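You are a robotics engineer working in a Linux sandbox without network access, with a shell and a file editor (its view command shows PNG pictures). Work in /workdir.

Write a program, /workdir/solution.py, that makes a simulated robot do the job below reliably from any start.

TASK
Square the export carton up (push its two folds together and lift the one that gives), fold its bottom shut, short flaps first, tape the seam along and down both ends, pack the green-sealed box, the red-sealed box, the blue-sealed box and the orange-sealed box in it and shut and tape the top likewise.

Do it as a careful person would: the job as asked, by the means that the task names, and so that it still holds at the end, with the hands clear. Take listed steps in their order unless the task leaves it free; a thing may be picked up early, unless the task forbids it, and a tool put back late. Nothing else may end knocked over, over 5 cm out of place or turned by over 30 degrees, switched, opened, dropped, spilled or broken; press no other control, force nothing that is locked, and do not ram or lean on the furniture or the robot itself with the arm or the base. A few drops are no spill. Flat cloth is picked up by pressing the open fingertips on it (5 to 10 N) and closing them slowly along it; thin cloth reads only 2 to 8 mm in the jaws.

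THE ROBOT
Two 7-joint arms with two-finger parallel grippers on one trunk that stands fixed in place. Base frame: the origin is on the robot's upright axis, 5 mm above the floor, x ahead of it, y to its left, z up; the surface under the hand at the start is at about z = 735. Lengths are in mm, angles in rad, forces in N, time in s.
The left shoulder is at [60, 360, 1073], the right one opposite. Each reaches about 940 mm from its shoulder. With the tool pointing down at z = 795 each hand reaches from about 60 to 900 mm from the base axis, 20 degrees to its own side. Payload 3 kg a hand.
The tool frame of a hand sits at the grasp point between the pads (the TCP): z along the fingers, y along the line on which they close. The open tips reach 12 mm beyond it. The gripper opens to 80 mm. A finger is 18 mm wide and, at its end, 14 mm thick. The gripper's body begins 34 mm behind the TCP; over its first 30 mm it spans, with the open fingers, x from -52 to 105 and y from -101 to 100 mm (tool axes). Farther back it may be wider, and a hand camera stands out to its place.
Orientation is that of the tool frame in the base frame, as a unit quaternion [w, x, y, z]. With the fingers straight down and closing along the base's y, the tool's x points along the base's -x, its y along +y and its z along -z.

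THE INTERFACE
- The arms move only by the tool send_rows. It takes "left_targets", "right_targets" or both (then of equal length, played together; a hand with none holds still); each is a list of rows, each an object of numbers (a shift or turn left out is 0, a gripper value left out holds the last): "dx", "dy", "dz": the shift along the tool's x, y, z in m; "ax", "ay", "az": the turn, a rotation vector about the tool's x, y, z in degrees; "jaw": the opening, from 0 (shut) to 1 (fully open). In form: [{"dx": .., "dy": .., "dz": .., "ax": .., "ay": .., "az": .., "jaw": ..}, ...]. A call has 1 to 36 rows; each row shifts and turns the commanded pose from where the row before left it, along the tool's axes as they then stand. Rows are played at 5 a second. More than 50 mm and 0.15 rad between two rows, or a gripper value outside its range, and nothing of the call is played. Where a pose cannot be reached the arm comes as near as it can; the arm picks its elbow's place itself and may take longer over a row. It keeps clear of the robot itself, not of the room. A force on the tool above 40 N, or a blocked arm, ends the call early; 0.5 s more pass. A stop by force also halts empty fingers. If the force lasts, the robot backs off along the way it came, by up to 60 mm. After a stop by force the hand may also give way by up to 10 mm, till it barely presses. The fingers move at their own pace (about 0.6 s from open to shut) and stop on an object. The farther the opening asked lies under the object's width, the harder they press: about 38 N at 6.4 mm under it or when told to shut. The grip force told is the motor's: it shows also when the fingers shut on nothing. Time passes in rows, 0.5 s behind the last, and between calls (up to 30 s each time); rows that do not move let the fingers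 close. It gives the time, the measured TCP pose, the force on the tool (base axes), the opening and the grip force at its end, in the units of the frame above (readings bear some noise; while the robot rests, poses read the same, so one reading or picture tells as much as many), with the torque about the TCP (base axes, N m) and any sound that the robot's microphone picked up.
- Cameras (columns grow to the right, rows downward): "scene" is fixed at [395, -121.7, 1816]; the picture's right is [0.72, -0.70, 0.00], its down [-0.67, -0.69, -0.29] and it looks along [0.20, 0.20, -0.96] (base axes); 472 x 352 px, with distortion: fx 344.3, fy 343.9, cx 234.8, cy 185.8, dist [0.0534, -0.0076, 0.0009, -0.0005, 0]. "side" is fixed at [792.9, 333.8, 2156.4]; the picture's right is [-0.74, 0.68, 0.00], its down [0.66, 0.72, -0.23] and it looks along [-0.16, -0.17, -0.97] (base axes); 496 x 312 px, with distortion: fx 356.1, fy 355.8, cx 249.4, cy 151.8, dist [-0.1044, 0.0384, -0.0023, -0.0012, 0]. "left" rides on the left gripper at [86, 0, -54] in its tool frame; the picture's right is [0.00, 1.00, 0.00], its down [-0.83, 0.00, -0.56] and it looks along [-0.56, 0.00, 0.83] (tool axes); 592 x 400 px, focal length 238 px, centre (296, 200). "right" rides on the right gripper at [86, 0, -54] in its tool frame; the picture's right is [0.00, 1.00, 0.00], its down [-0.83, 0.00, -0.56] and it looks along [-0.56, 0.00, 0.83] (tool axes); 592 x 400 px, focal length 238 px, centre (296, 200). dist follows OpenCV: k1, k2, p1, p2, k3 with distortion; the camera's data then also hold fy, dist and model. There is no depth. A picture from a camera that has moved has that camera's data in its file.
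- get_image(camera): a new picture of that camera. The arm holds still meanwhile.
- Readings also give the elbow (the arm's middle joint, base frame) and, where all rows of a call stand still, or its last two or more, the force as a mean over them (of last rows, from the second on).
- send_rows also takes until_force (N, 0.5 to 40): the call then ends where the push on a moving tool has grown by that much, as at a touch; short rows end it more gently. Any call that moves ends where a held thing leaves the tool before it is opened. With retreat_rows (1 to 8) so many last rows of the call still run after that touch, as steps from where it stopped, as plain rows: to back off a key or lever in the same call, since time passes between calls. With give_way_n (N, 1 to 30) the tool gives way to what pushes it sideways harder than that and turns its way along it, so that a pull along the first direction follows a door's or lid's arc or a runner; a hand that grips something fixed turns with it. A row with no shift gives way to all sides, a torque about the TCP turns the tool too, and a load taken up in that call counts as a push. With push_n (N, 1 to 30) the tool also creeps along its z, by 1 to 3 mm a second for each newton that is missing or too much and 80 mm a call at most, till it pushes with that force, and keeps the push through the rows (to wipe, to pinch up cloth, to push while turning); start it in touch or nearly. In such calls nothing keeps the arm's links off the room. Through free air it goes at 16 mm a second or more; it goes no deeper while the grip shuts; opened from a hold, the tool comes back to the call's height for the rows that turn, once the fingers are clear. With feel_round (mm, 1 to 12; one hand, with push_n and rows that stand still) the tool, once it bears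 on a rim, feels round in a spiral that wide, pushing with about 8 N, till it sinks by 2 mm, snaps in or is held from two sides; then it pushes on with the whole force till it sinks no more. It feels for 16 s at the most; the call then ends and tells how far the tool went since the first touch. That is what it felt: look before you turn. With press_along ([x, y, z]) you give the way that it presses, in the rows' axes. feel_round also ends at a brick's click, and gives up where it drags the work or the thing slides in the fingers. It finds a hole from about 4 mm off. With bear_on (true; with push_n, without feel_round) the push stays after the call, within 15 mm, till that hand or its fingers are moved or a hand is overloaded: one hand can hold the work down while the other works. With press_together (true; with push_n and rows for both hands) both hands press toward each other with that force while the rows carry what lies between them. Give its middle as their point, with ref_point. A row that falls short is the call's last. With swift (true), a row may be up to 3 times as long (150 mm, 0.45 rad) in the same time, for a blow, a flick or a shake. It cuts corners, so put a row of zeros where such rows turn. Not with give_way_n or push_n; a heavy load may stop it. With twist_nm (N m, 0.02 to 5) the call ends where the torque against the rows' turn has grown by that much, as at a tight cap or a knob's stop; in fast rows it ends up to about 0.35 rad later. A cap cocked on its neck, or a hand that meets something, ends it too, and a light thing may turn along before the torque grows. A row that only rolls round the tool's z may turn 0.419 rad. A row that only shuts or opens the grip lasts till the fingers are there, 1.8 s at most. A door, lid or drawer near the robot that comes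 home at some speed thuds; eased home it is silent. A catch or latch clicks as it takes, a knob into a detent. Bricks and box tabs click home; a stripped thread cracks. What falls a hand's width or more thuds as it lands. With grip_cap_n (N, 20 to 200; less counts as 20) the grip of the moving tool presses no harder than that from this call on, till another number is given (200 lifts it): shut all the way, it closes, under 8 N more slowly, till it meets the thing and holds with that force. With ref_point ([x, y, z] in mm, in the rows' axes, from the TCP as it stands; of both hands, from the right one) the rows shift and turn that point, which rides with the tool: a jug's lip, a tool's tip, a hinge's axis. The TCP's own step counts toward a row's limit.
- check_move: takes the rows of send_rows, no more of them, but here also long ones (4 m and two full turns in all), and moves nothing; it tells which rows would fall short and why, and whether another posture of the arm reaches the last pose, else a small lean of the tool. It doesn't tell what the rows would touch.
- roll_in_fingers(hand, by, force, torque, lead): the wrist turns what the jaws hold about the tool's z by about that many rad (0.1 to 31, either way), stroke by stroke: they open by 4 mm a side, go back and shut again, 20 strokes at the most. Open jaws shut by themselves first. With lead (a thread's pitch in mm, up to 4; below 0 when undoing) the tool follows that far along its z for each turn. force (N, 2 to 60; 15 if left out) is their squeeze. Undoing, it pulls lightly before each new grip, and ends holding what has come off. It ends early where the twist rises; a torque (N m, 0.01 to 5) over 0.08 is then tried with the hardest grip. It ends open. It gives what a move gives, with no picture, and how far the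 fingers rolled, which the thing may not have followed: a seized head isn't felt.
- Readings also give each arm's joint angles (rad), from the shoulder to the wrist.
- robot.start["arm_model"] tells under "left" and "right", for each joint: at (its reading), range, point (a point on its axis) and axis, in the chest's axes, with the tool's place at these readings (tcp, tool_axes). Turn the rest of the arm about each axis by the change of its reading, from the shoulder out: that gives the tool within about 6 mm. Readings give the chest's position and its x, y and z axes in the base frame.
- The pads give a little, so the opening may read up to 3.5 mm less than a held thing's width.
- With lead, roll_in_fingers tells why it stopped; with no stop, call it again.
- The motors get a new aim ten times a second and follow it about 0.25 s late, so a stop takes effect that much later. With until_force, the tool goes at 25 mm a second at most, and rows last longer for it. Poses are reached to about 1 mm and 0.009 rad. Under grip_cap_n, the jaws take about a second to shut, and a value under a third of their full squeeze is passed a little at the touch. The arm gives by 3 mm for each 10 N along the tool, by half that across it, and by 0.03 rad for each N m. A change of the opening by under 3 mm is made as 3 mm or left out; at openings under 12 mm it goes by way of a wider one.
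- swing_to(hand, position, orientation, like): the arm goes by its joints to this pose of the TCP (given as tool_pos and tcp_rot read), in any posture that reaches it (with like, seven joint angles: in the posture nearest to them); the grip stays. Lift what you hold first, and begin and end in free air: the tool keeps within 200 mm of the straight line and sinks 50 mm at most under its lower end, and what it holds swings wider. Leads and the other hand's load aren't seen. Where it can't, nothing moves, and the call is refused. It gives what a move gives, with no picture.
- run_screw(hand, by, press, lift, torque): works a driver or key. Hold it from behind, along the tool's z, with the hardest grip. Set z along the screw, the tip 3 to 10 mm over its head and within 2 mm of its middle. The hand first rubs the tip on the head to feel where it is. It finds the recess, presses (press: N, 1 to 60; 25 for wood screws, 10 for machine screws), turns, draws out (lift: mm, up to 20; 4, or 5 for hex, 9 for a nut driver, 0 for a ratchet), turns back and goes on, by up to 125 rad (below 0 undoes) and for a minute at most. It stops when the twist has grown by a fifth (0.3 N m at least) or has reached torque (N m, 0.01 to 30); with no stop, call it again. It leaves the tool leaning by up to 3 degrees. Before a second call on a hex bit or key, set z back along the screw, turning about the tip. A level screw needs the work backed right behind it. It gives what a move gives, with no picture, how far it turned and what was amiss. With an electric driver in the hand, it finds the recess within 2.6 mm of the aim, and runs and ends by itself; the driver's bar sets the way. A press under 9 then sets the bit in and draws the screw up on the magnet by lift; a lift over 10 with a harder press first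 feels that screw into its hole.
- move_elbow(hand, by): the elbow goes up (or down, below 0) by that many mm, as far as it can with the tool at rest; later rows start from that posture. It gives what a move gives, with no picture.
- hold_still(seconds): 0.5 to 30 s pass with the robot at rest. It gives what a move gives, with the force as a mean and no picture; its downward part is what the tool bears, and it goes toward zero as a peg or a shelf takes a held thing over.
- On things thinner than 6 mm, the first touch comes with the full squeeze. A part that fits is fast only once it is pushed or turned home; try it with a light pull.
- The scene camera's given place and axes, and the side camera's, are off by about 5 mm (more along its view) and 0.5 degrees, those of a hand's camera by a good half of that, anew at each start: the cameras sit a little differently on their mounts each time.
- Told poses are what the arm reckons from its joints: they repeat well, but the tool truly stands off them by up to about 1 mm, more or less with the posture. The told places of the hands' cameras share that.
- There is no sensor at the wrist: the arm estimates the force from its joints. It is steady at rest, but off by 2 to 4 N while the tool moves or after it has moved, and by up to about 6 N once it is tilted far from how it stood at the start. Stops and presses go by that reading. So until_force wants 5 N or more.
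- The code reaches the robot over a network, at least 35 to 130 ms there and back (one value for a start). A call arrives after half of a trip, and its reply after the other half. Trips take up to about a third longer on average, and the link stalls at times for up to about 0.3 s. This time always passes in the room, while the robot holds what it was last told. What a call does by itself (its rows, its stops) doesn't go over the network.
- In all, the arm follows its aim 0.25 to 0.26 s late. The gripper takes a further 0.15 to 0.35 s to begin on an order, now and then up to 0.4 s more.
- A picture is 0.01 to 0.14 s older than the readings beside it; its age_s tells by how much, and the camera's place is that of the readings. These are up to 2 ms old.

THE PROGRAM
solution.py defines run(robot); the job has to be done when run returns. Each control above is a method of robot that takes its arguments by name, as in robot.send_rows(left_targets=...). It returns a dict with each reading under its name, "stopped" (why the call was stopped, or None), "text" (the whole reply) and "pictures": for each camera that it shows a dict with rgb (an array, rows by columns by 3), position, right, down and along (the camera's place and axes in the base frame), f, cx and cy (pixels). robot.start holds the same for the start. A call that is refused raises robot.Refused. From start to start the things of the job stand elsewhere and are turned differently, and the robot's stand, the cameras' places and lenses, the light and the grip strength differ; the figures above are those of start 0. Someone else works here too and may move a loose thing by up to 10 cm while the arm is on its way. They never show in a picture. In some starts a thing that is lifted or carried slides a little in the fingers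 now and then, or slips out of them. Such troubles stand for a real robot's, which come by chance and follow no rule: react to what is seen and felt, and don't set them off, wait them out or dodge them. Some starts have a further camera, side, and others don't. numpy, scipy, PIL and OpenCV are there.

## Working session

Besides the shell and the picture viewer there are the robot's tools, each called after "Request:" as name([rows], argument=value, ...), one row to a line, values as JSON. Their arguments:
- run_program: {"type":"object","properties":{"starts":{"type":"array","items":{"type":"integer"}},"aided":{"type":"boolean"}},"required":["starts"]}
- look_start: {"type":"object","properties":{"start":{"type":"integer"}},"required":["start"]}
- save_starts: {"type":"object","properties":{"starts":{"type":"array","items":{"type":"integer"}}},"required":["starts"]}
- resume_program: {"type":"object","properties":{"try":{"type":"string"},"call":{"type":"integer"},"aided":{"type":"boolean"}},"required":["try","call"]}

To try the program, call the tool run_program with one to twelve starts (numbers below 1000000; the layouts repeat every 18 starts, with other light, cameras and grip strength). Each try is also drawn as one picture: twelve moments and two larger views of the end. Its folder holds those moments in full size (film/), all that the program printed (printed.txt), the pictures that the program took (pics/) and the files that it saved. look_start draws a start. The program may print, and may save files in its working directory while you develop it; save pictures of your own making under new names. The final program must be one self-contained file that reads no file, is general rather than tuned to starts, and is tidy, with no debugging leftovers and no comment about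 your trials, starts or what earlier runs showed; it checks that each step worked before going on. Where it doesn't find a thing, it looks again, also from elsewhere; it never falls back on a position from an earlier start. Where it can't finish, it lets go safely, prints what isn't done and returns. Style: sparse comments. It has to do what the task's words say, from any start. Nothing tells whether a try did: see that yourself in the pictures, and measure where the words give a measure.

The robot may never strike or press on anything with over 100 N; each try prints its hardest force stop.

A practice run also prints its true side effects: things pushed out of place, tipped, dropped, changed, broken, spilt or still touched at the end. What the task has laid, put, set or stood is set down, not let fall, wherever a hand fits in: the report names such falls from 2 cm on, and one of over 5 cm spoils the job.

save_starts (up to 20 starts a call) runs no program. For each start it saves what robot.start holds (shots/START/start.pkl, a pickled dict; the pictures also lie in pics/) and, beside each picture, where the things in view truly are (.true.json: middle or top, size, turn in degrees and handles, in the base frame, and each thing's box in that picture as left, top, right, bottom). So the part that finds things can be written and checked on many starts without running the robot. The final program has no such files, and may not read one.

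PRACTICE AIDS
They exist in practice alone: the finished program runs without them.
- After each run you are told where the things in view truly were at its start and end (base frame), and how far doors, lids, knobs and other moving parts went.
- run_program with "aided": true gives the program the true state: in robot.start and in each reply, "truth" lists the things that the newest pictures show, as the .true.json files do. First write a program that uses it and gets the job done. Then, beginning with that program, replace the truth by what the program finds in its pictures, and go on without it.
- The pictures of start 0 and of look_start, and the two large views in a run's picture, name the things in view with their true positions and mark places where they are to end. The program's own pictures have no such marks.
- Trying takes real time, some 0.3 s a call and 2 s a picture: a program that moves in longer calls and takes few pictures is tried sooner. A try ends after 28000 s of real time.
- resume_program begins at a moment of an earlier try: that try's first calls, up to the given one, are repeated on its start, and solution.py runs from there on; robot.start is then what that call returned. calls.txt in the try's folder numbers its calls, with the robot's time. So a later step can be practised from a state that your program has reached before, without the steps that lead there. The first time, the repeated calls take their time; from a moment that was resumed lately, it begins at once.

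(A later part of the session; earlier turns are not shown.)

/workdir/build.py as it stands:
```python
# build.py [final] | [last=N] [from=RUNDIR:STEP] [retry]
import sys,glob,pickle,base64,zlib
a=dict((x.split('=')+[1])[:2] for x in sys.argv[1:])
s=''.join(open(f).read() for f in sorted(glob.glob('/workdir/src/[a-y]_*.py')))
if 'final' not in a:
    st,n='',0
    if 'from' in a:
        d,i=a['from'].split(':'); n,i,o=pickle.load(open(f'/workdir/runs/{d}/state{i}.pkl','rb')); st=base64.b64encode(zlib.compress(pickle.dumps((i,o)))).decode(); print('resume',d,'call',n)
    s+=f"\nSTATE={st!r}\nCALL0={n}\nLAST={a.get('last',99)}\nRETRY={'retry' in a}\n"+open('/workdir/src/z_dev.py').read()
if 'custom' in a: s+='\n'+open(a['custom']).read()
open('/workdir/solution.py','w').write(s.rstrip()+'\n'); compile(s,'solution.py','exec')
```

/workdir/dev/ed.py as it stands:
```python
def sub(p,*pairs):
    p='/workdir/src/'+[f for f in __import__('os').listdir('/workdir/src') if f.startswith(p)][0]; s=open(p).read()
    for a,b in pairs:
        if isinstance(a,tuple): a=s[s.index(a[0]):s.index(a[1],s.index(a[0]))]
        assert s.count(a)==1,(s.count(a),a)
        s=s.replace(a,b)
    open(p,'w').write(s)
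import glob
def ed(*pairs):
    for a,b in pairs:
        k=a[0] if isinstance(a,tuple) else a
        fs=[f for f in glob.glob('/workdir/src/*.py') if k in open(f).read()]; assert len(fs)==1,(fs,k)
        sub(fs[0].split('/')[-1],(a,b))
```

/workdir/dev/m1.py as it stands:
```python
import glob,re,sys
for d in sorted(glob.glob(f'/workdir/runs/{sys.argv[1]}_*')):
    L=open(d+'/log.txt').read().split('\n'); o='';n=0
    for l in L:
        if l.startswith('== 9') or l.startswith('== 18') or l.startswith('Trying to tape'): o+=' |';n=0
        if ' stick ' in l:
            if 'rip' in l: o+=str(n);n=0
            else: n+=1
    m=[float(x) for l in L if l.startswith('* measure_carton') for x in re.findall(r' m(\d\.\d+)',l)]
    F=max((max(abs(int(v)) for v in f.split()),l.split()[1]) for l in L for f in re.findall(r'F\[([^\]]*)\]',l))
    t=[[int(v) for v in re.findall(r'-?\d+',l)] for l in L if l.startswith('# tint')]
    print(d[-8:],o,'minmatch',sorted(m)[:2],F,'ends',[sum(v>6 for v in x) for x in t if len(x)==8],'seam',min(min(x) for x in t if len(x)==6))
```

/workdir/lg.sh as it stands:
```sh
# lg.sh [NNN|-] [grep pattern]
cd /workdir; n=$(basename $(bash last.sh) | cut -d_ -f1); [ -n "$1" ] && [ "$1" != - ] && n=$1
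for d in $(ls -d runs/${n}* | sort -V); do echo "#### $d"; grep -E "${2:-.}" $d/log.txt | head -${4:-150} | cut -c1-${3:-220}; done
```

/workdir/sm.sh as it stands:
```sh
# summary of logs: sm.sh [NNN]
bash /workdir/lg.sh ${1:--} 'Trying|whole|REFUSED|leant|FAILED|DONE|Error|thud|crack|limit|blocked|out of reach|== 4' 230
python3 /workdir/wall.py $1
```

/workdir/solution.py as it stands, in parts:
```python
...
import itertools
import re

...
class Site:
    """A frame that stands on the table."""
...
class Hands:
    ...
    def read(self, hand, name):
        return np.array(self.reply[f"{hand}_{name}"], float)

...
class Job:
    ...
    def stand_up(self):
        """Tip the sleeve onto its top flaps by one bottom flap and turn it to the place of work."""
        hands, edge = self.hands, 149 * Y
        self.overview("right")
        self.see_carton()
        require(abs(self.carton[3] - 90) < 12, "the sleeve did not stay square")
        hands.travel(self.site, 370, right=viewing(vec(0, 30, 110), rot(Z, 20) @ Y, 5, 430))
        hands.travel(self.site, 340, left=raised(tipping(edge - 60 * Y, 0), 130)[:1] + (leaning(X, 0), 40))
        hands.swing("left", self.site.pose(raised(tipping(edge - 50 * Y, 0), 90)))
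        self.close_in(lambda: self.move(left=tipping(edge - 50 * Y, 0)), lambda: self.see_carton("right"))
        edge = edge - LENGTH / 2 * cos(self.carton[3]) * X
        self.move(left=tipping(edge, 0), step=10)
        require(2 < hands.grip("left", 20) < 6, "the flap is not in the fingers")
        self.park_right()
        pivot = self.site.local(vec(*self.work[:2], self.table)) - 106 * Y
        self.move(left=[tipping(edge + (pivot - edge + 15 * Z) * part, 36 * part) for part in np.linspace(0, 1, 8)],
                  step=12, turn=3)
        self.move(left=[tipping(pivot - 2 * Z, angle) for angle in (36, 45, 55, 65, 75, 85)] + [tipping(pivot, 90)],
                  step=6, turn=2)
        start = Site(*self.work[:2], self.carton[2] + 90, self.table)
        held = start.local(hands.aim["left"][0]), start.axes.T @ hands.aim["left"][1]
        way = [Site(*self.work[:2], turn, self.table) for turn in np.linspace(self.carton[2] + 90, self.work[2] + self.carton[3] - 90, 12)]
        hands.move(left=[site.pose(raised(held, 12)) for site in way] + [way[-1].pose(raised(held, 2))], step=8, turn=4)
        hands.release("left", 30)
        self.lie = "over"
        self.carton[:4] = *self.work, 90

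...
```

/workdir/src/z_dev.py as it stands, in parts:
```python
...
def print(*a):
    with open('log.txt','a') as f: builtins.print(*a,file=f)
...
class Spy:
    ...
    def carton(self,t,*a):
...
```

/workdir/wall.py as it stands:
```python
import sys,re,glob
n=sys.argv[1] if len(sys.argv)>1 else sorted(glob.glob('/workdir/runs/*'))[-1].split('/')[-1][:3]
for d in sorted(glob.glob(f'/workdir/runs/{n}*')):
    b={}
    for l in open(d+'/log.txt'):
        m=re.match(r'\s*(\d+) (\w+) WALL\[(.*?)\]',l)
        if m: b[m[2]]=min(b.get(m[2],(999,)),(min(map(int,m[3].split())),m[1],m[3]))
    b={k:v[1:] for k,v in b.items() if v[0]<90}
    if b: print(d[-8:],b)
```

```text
truly, parts that move: export carton left bottom flap turns from 90 (shut) to 0 (open) degrees: 0 at the start, 0 to 140.9 on the way, 89.7 at the end; export carton left wall turns from 90 (shut) to 0 (open) degrees: 2 at the start, 2 to 135 on the way, 88.8 at the end; export carton front bottom flap turns from 90 (shut) to 0 (open) degrees: 0 at the start, -92.3 to 90.3 on the way, 90 at the end; export carton left top flap turns from 90 (shut) to 0 (open) degrees: 0 at the start, 0 to 95.2 on the way, 90 at the end; export carton front top flap turns from 90 (shut) to 0 (open) degrees: 0 at the start, -92.3 to 90.3 on the way, 90.3 at the end; export carton back bottom flap turns from 90 (shut) to 0 (open) degrees: 0 at the start, -91.8 to 90.3 on the way, 90 at the end; export carton back wall turns from 90 (shut) to 0 (open) degrees: 178 at the start, 45 to 178 on the way, 91.2 at the end; export carton right bottom flap turns from 90 (shut) to 0 (open) degrees: -0 at the start, -0 to 141 on the way, 89.7 at the end

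start 131: the program ran to its end; ended at 1069 s after 530 calls; force stops 0; side effects: none; picture: runs/133_start131/film.png
truly, at the start (base frame, mm): green-sealed box middle [687.0, -195.0, 813.0], turned 147.0 degrees; export carton inside top [616.0, 227.0, 824.0], turned -100.0 degrees; red-sealed box middle [654.0, -242.0, 813.0], turned 147.0 degrees; blue-sealed box middle [624.0, -292.0, 813.0], turned 147.0 degrees; orange-sealed box middle [590.0, -339.0, 813.0], turned 147.0 degrees; export carton left bottom flap middle [582.0, 264.0, 754.0], turned to 0.0 degrees (shut 90.0, open 0.0); export carton left wall middle [690.0, 244.0, 754.0], turned to 2.0 degrees (shut 90.0, open 0.0); export carton front bottom flap middle [573.0, 235.0, 747.0], turned to 0.0 degrees (shut 90.0, open 0.0); export carton back bottom flap middle [546.0, 88.0, 756.0], turned to 0.0 degrees (shut 90.0, open 0.0); export carton back wall middle [658.0, 67.0, 756.0], turned to 178.0 degrees (shut 90.0, open 0.0); export carton right bottom flap middle [544.0, 58.0, 750.0], turned to -0.0 degrees (shut 90.0, open 0.0); export carton right wall middle [652.0, 37.0, 750.0], turned to 2.0 degrees (shut 90.0, open 0.0); export carton left top flap middle [798.0, 224.0, 754.0], turned to 0.0 degrees (shut 90.0, open 0.0); export carton front top flap middle [797.0, 194.0, 747.0], turned to 0.0 degrees (shut 90.0, open 0.0); ribbed foam stand middle [640.0, -268.0, 763.0], turned 147.0 degrees; export carton back top flap middle [769.0, 47.0, 756.0], turned to 0.0 degrees (shut 90.0, open 0.0)
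truly, at the end (base frame, mm): export carton middle [414.0, -31.0, 823.0], turned 153.0 degrees; green-sealed box middle [480.0, 89.0, 816.0], turned 153.0 degrees; export carton inside top [449.0, 37.0, 753.0], turned 153.0 degrees; red-sealed box middle [469.0, 66.0, 816.0], turned 153.0 degrees; blue-sealed box middle [456.0, 45.0, 816.0], turned 153.0 degrees; orange-sealed box middle [433.0, 3.0, 816.0], turned 153.0 degrees; export carton front top flap middle [431.0, 2.0, 898.0], turned to 90.3 degrees (shut 90.0, open 0.0); export carton back top flap middle [466.0, 72.0, 899.0], turned to 90.2 degrees (shut 90.0, open 0.0); export carton right top flap middle [388.0, 68.0, 895.0], turned to 89.9 degrees (shut 90.0, open 0.0); export carton left top flap middle [510.0, 6.0, 895.0], turned to 89.9 degrees (shut 90.0, open 0.0); export carton back wall middle [484.0, 105.0, 823.0], turned to 90.3 degrees (shut 90.0, open 0.0); export carton right wall middle [354.0, 86.0, 823.0], turned to 89.7 degrees (shut 90.0, open 0.0); export carton left wall middle [544.0, -12.0, 823.0], turned to 89.7 degrees (shut 90.0, open 0.0); export carton back bottom flap middle [466.0, 72.0, 747.0], turned to 90.0 degrees (shut 90.0, open 0.0); export carton right bottom flap middle [388.0, 68.0, 751.0], turned to 89.7 degrees (shut 90.0, open 0.0); export carton left bottom flap middle [510.0, 6.0, 751.0], turned to 89.7 degrees (shut 90.0, open 0.0)
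truly, parts that move: export carton left bottom flap turns from 90 (shut) to 0 (open) degrees: 0 at the start, 0 to 138.9 on the way, 89.7 at the end; export carton left wall turns from 90 (shut) to 0 (open) degrees: 2 at the start, 2 to 135 on the way, 89.7 at the end; export carton front bottom flap turns from 90 (shut) to 0 (open) degrees: 0 at the start, -90.1 to 90.3 on the way, 90 at the end; export carton back bottom flap turns from 90 (shut) to 0 (open) degrees: 0 at the start, -91.8 to 90.3 on the way, 90 at the end; export carton back wall turns from 90 (shut) to 0 (open) degrees: 178 at the start, 45 to 178 on the way, 90.3 at the end; export carton right bottom flap turns from 90 (shut) to 0 (open) degrees: -0 at the start, -0 to 142.4 on the way, 89.7 at the end; export carton right wall turns from 90 (shut) to 0 (open) degrees: 2 at the start, 2 to 135 on the way, 89.7 at the end; export carton left top flap turns from 90 (shut) to 0 (open) degrees: 0 at the start, 0 to 94.1 on the way, 89.9 at the end

start 132: the program ran to its end; ended at 1091 s after 514 calls; force stops 0; side effects: none; picture: runs/133_start132/film.png
truly, at the start (base frame, mm): green-sealed box middle [840.0, 66.0, 799.0], turned 176.0 degrees; export carton inside top [631.0, 143.0, 810.0], turned 177.0 degrees; red-sealed box middle [834.0, 9.0, 799.0], turned 176.0 degrees; blue-sealed box middle [831.0, -49.0, 799.0], turned 176.0 degrees; orange-sealed box middle [825.0, -107.0, 799.0], turned 176.0 degrees; export carton back bottom flap middle [484.0, 196.0, 743.0], turned to 0.0 degrees (shut 90.0, open 0.0); export carton front bottom flap middle [633.0, 187.0, 734.0], turned to 0.0 degrees (shut 90.0, open 0.0); export carton left bottom flap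 middle [663.0, 182.0, 740.0], turned to 0.0 degrees (shut 90.0, open 0.0); export carton back wall middle [477.0, 82.0, 743.0], turned to 178.0 degrees (shut 90.0, open 0.0); export carton back top flap middle [471.0, -31.0, 743.0], turned to 0.0 degrees (shut 90.0, open 0.0); export carton left wall middle [657.0, 72.0, 740.0], turned to 2.0 degrees (shut 90.0, open 0.0); export carton right top flap middle [441.0, -26.0, 736.0], turned to -0.0 degrees (shut 90.0, open 0.0); export carton front top flap middle [620.0, -40.0, 734.0], turned to 0.0 degrees (shut 90.0, open 0.0); export carton left top flap middle [651.0, -38.0, 740.0], turned to 0.0 degrees (shut 90.0, open 0.0); red tape gun middle [819.0, 391.0, 761.0], turned -1.0 degrees
truly, at the end (base frame, mm): export carton middle [502.0, -38.0, 809.0], turned 169.0 degrees; green-sealed box middle [530.0, 95.0, 802.0], turned -11.0 degrees; export carton inside top [517.0, 37.0, 740.0], turned 169.0 degrees; red-sealed box middle [521.0, 71.0, 802.0], turned -11.0 degrees; blue-sealed box middle [520.0, 46.0, 802.0], turned -11.0 degrees; orange-sealed box middle [513.0, -2.0, 802.0], turned -11.0 degrees; export carton front top flap middle [510.0, -1.0, 885.0], turned to 90.2 degrees (shut 90.0, open 0.0); export carton back top flap middle [522.0, 76.0, 885.0], turned to 90.2 degrees (shut 90.0, open 0.0); export carton left top flap middle [583.0, 24.0, 881.0], turned to 89.9 degrees (shut 90.0, open 0.0); export carton right top flap middle [449.0, 51.0, 881.0], turned to 89.9 degrees (shut 90.0, open 0.0); export carton back wall middle [529.0, 113.0, 809.0], turned to 91.0 degrees (shut 90.0, open 0.0); export carton left wall middle [621.0, 17.0, 809.0], turned to 89.0 degrees (shut 90.0, open 0.0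); export carton right wall middle [411.0, 58.0, 809.0], turned to 89.0 degrees (shut 90.0, open 0.0); export carton front bottom flap middle [510.0, -1.0, 734.0], turned to 90.0 degrees (shut 90.0, open 0.0); export carton back bottom flap middle [522.0, 76.0, 734.0], turned to 90.0 degrees (shut 90.0, open 0.0); export carton left bottom flap middle [583.0, 24.0, 737.0], turned to 89.7 degrees (shut 90.0, open 0.0)
truly, parts that move: export carton back bottom flap turns from 90 (shut) to 0 (open) degrees: 0 at the start, -91.4 to 90.3 on the way, 90 at the end; export carton front bottom flap turns from 90 (shut) to 0 (open) degrees: 0 at the start, -92.1 to 90.3 on the way, 90 at the end; export carton left bottom flap turns from 90 (shut) to 0 (open) degrees: 0 at the start, 0 to 139.9 on the way, 89.7 at the end; export carton back wall turns from 90 (shut) to 0 (open) degrees: 178 at the start, 45 to 178 on the way, 91 at the end; export carton back top flap turns from 90 (shut) to 0 (open) degrees: 0 at the start, -91.7 to 90.3 on the way, 90.2 at the end; export carton left wall turns from 90 (shut) to 0 (open) degrees: 2 at the start, 2 to 135 on the way, 89 at the end; export carton right top flap turns from 90 (shut) to 0 (open) degrees: -0 at the start, -0.1 to 94.9 on the way, 89.9 at the end; export carton front top flap turns from 90 (shut) to 0 (open) degrees: 0 at the start, -92.1 to 90.3 on the way, 90.2 at the end

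start 133: the program ran to its end; ended at 1056 s after 516 calls; force stops 0; side effects: none; picture: runs/133_start133/film.png
truly, at the start (base frame, mm): green-sealed box middle [684.0, -241.0, 799.0], turned 103.0 degrees; export carton inside top [646.0, 157.0, 810.0], turned 166.0 degrees; red-sealed box middle [627.0, -252.0, 799.0], turned 103.0 degrees; blue-sealed box middle [571.0, -267.0, 799.0], turned 103.0 degrees; orange-sealed box middle [514.0, -277.0, 799.0], turned 103.0 degrees; export carton back wall middle [484.0, 127.0, 742.0], turned to 178.0 degrees (shut 90.0, open 0.0); export carton back bottom flap middle [512.0, 237.0, 742.0], turned to 0.0 degrees (shut 90.0, open 0.0); export carton front bottom flap middle [657.0, 200.0, 733.0], turned to 0.0 degrees (shut 90.0, open 0.0); export carton left wall middle [658.0, 83.0, 740.0], turned to 2.0 degrees (shut 90.0, open 0.0); export carton left bottom flap middle [685.0, 189.0, 740.0], turned to 0.0 degrees (shut 90.0, open 0.0); export carton back top flap middle [456.0, 17.0, 742.0], turned to 0.0 degrees (shut 90.0, open 0.0); export carton right top flap middle [427.0, 28.0, 736.0], turned to -0.0 degrees (shut 90.0, open 0.0); ribbed foam stand middle [599.0, -260.0, 748.0], turned 103.0 degrees; red tape gun middle [573.0, 388.0, 760.0], turned 17.0 degrees; export carton front top flap middle [601.0, -20.0, 733.0], turned to 0.0 degrees (shut 90.0, open 0.0); export carton left top flap middle [631.0, -24.0, 740.0], turned to 0.0 degrees (shut 90.0, open 0.0)
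truly, at the end (base frame, mm): export carton middle [409.0, -35.0, 809.0], turned 151.0 degrees; green-sealed box middle [478.0, 80.0, 802.0], turned 150.0 degrees; export carton inside top [447.0, 31.0, 739.0], turned 151.0 degrees; red-sealed box middle [465.0, 59.0, 802.0], turned 150.0 degrees; blue-sealed box middle [455.0, 37.0, 802.0], turned 150.0 degrees; orange-sealed box middle [432.0, -1.0, 802.0], turned 150.0 degrees; export carton back top flap middle [464.0, 66.0, 884.0], turned to 90.1 degrees (shut 90.0, open 0.0); export carton front top flap middle [428.0, -2.0, 884.0], turned to 90.3 degrees (shut 90.0, open 0.0); export carton right top flap middle [387.0, 66.0, 881.0], turned to 89.9 degrees (shut 90.0, open 0.0); export carton left top flap middle [506.0, -2.0, 881.0], turned to 89.9 degrees (shut 90.0, open 0.0); export carton back wall middle [483.0, 99.0, 809.0], turned to 90.7 degrees (shut 90.0, open 0.0); export carton right wall middle [353.0, 84.0, 809.0], turned to 89.3 degrees (shut 90.0, open 0.0); export carton left wall middle [539.0, -20.0, 809.0], turned to 89.3 degrees (shut 90.0, open 0.0); export carton back bottom flap middle [464.0, 66.0, 733.0], turned to 90.0 degrees (shut 90.0, open 0.0); export carton front bottom flap middle [428.0, -2.0, 733.0], turned to 90.0 degrees (shut 90.0, open 0.0); export carton left bottom flap middle [506.0, -2.0, 737.0], turned to 89.7 degrees (shut 90.0, open 0.0)
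truly, parts that move: export carton back wall turns from 90 (shut) to 0 (open) degrees: 178 at the start, 45 to 178 on the way, 90.7 at the end; export carton back bottom flap turns from 90 (shut) to 0 (open) degrees: 0 at the start, -92.4 to 90.3 on the way, 90 at the end; export carton front bottom flap turns from 90 (shut) to 0 (open) degrees: 0 at the start, -90.7 to 90.3 on the way, 90 at the end; export carton left wall turns from 90 (shut) to 0 (open) degrees: 2 at the start, 2 to 135 on the way, 89.3 at the end; export carton left bottom flap turns from 90 (shut) to 0 (open) degrees: 0 at the start, 0 to 142.8 on the way, 89.7 at the end; export carton back top flap turns from 90 (shut) to 0 (open) degrees: 0 at the start, -91.9 to 90.3 on the way, 90.1 at the end; export carton right top flap turns from 90 (shut) to 0 (open) degrees: -0 at the start, -0 to 95.3 on the way, 89.9 at the end; export carton front top flap turns from 90 (shut) to 0 (open) degrees: 0 at the start, -91.1 to 90.3 on the way, 90.3 at the end

start 134: the program ran to its end; ended at 1055 s after 517 calls; force stops 0; side effects: none; picture: runs/133_start134/film.png
truly, at the start (base frame, mm): green-sealed box middle [700.0, -84.0, 811.0], turned 167.0 degrees; export carton inside top [590.0, 283.0, 822.0], turned -116.0 degrees; red-sealed box middle [684.0, -140.0, 811.0], turned 167.0 degrees; blue-sealed box middle [673.0, -197.0, 811.0], turned 167.0 degrees; orange-sealed box middle [658.0, -253.0, 811.0], turned 167.0 degrees; export carton left bottom flap middle [567.0, 328.0, 752.0], turned to 0.0 degrees (shut 90.0, open 0.0); export carton left wall middle [666.0, 280.0, 752.0], turned to 2.0 degrees (shut 90.0, open 0.0); export carton front bottom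 flap middle [550.0, 303.0, 745.0], turned to 0.0 degrees (shut 90.0, open 0.0); export carton left top flap middle [765.0, 233.0, 752.0], turned to 0.0 degrees (shut 90.0, open 0.0); export carton back wall middle [588.0, 118.0, 754.0], turned to 178.0 degrees (shut 90.0, open 0.0); export carton back bottom flap middle [485.0, 168.0, 754.0], turned to 0.0 degrees (shut 90.0, open 0.0); export carton front top flap middle [756.0, 204.0, 745.0], turned to 0.0 degrees (shut 90.0, open 0.0); export carton right bottom flap middle [476.0, 139.0, 748.0], turned to -0.0 degrees (shut 90.0, open 0.0); export carton right wall middle [575.0, 91.0, 748.0], turned to 2.0 degrees (shut 90.0, open 0.0); export carton back top flap middle [690.0, 69.0, 754.0], turned to 0.0 degrees (shut 90.0, open 0.0); ribbed foam stand middle [680.0, -169.0, 760.0], turned 167.0 degrees
truly, at the end (base frame, mm): export carton middle [449.0, -6.0, 821.0], turned 158.0 degrees; green-sealed box middle [502.0, 120.0, 814.0], turned 158.0 degrees; export carton inside top [477.0, 66.0, 751.0], turned 158.0 degrees; red-sealed box middle [493.0, 96.0, 814.0], turned 158.0 degrees; blue-sealed box middle [483.0, 74.0, 814.0], turned 158.0 degrees; orange-sealed box middle [465.0, 30.0, 814.0], turned 159.0 degrees; export carton front top flap middle [463.0, 30.0, 896.0], turned to 90.3 degrees (shut 90.0, open 0.0); export carton back top flap middle [490.0, 102.0, 896.0], turned to 90.2 degrees (shut 90.0, open 0.0); export carton left top flap middle [540.0, 41.0, 893.0], turned to 90.0 degrees (shut 90.0, open 0.0); export carton right top flap middle [413.0, 92.0, 893.0], turned to 90.0 degrees (shut 90.0, open 0.0); export carton back wall middle [504.0, 138.0, 821.0], turned to 90.7 degrees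 (shut 90.0, open 0.0); export carton left wall middle [576.0, 27.0, 821.0], turned to 89.3 degrees (shut 90.0, open 0.0); export carton right wall middle [377.0, 106.0, 821.0], turned to 89.3 degrees (shut 90.0, open 0.0); export carton front bottom flap middle [463.0, 30.0, 745.0], turned to 90.0 degrees (shut 90.0, open 0.0); export carton back bottom flap middle [490.0, 102.0, 745.0], turned to 90.0 degrees (shut 90.0, open 0.0); export carton left bottom flap middle [540.0, 41.0, 749.0], turned to 89.7 degrees (shut 90.0, open 0.0)
truly, parts that move: export carton left bottom flap turns from 90 (shut) to 0 (open) degrees: 0 at the start, 0 to 140 on the way, 89.7 at the end; export carton left wall turns from 90 (shut) to 0 (open) degrees: 2 at the start, 2 to 135 on the way, 89.3 at the end; export carton front bottom flap turns from 90 (shut) to 0 (open) degrees: 0 at the start, -91.7 to 90.3 on the way, 90 at the end; export carton left top flap turns from 90 (shut) to 0 (open) degrees: 0 at the start, 0 to 94.8 on the way, 90 at the end; export carton back wall turns from 90 (shut) to 0 (open) degrees: 178 at the start, 45 to 178 on the way, 90.7 at the end; export carton back bottom flap turns from 90 (shut) to 0 (open) degrees: 0 at the start, -91.6 to 90.3 on the way, 90 at the end; export carton front top flap turns from 90 (shut) to 0 (open) degrees: 0 at the start, -91.3 to 90.3 on the way, 90.3 at the end; export carton right bottom flap turns from 90 (shut) to 0 (open) degrees: -0 at the start, -0 to 142.2 on the way, 89.7 at the end
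```

```bash
cd /workdir; bash sm.sh | grep -v "^== 4" | cut -c1-150; python3 dev/m1.py 133
```

```text
#### runs/133_start125
DONE t 1082.3
#### runs/133_start126
DONE t 1055.8
#### runs/133_start127
DONE t 1137.0
#### runs/133_start128
DONE t 1095.6
#### runs/133_start129
DONE t 1122.8
#### runs/133_start130
DONE t 1040.1
#### runs/133_start131
DONE t 1069.4
#### runs/133_start132
DONE t 1091.3
#### runs/133_start133
DONE t 1056.2
#### runs/133_start134
DONE t 1055.4
start125 {'lay_tape': ('182', '182 165 80'), 'check_tape': ('250', '64 103 320'), 'stations': ('254', '65 104 321')}
start130 {'check_tape': ('247', '71 114 350'), 'stations': ('252', '72 115 350')}
start133 {'stations': ('257', '34 82 349'), 'check_tape': ('253', '34 82 349')}
start125  |111000000000000111 |11100000000000021 minmatch [0.52, 0.61] (20, 'open_carton') ends [5, 5, 5, 6] seam 43
start126  |111000000000000111 |121330000000000111 minmatch [0.53, 0.61] (21, 'open_carton') ends [6, 5, 6, 5] seam 48
start127  |111000000000000111 |111000000000000100 minmatch [0.51, 0.53] (27, 'open_carton') ends [6, 6, 6, 6] seam 45
start128  |111000000000000111 |111000000001000111 minmatch [0.61, 0.66] (22, 'open_carton') ends [5, 6, 5, 6] seam 50
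start129  |111000000000000111 |21100000000000111 minmatch [0.52, 0.52] (18, 'lay_tape') ends [6, 6, 5, 5] seam 44
start130  |111000000000000111 |111000000000000111 minmatch [0.5, 0.53] (23, 'lay_tape') ends [5, 5, 5, 6] seam 46
start131  |111000000000000111 |11100000000000011 minmatch [0.58, 0.59] (21, 'open_carton') ends [6, 6, 6, 6] seam 47
start132  |11100000000000010 |111100000000000111 minmatch [0.49, 0.52] (19, 'open_carton') ends [6, 5, 6, 6] seam 51
start133  |11100000000000021 |11100000000000010 minmatch [0.55, 0.61] (19, 'lay_tape') ends [5, 6, 5, 6] seam 40
start134  |111000000000000233 |111000000000000111 minmatch [0.58, 0.59] (25, 'open_carton') ends [5, 5, 6, 5] seam 42
```

```bash
cd /workdir && python3 build.py final && cp solution.py final_v2.py && wc solution.py && python3 - <<'E'
import ast,re,collections
s=open('/workdir/solution.py').read(); t=ast.parse(s)
names=collections.Counter(re.findall(r'[A-Za-z_]\w*',s))
defs=[n.name for n in ast.walk(t) if isinstance(n,(ast.FunctionDef,ast.ClassDef))]+[n.id for n in ast.walk(t) if isinstance(n,ast.Name) and isinstance(n.ctx,ast.Store)]+[n.attr for n in ast.walk(t) if isinstance(n,ast.Attribute) and isinstance(n.ctx,ast.Store)]
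print('unused',sorted({d for d in defs if names[d]<2}))
for f in ast.walk(t):
    if isinstance(f,ast.FunctionDef):
        st={n.id for n in ast.walk(f) if isinstance(n,ast.Name) and isinstance(n.ctx,ast.Store)}|{a.arg for a in f.args.args}; ld={n.id for n in ast.walk(f) if isinstance(n,ast.Name) and isinstance(n.ctx,ast.Load)}
        if st-ld-{'_','self'}: print(f.name,st-ld)
print([ (i+1,len(l)) for i,l in enumerate(s.split('\n')) if len(l)>128])
print(re.findall(r'open\(|truth|pickle|imwrite|print\(.*',s), '\n\n\n\n' in s)
E
grep -n "#" solution.py | cut -c1-140
```

```text
 1668  9864 83038 solution.py
unused []
[(1222, 139)]
['print(f"Trying to {name}: {trouble}")', 'print("Not done:", "; ".join(name for name, _ in steps[done:]))', 'print("The carton is packed and taped.")'] True
29:# Ways for the gun to lie: roll, pitch and the height of its middle.
88:# ---------------------------------------------------------------- moving
293:# ---------------------------------------------------------------- seeing
604:# ---------------------------------------------------------------- hand poses, each in its thing's frame
727:# ---------------------------------------------------------------- choosing places to work
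904:# ---------------------------------------------------------------- the job
1010:    # finding the things
1099:    # squaring the carton up
1228:    # flaps
1292:            # The left hand keeps the short flaps down until the first long one covers them.
1305:    # taping
1516:    # turning over and packing
1595:        # Each box first shoves those before it to the wall, then backs off to leave the fingers room.
```

```bash
cd /workdir && python3 - <<'E'
exec(open('/workdir/dev/ed.py').read())
ed(("""        way = [Site(*self.work[:2], turn, self.table) for turn in np.linspace(self.carton[2] + 90, self.work[2] + self.carton[3] - 90, 12)]
""","""        turns = np.linspace(self.carton[2] + 90, self.work[2] + self.carton[3] - 90, 12)
        way = [Site(*self.work[:2], turn, self.table) for turn in turns]
"""))
s=open('/workdir/build.py').read()
if 'import re' not in s:
    s=s.replace("if 'final' not in a:","import re; s=re.sub(r'\\n{4,}','\\n\\n\\n',s)\nif 'final' not in a:",1); open('/workdir/build.py','w').write(s)
E
python3 build.py final && cp solution.py final_v2.py && tail -14 solution.py && python3 -c "
s=open('/workdir/solution.py').read(); print('\n\n\n\n' in s)"
```

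```text
                ("square the carton up", self.square_up), ("stand it bottom up", self.stand_up),
                ("spread the long bottom flaps", self.spread_long_flaps), *shut("bottom"),
                ("turn the carton over", self.turn_over), ("spread the long top flaps", self.spread_long_flaps),
                *[(f"pack the {seal}-sealed box", functools.partial(self.pack, seal)) for seal in SEALS], *shut("top")]


def run(robot):
    job = Job(robot)
    steps = job.steps()
    for done, (name, step) in enumerate(steps):
        if not job.attempt(name, step):
            print("Not done:", "; ".join(name for name, _ in steps[done:]))
            return
    print("The carton is packed and taped.")
False
```

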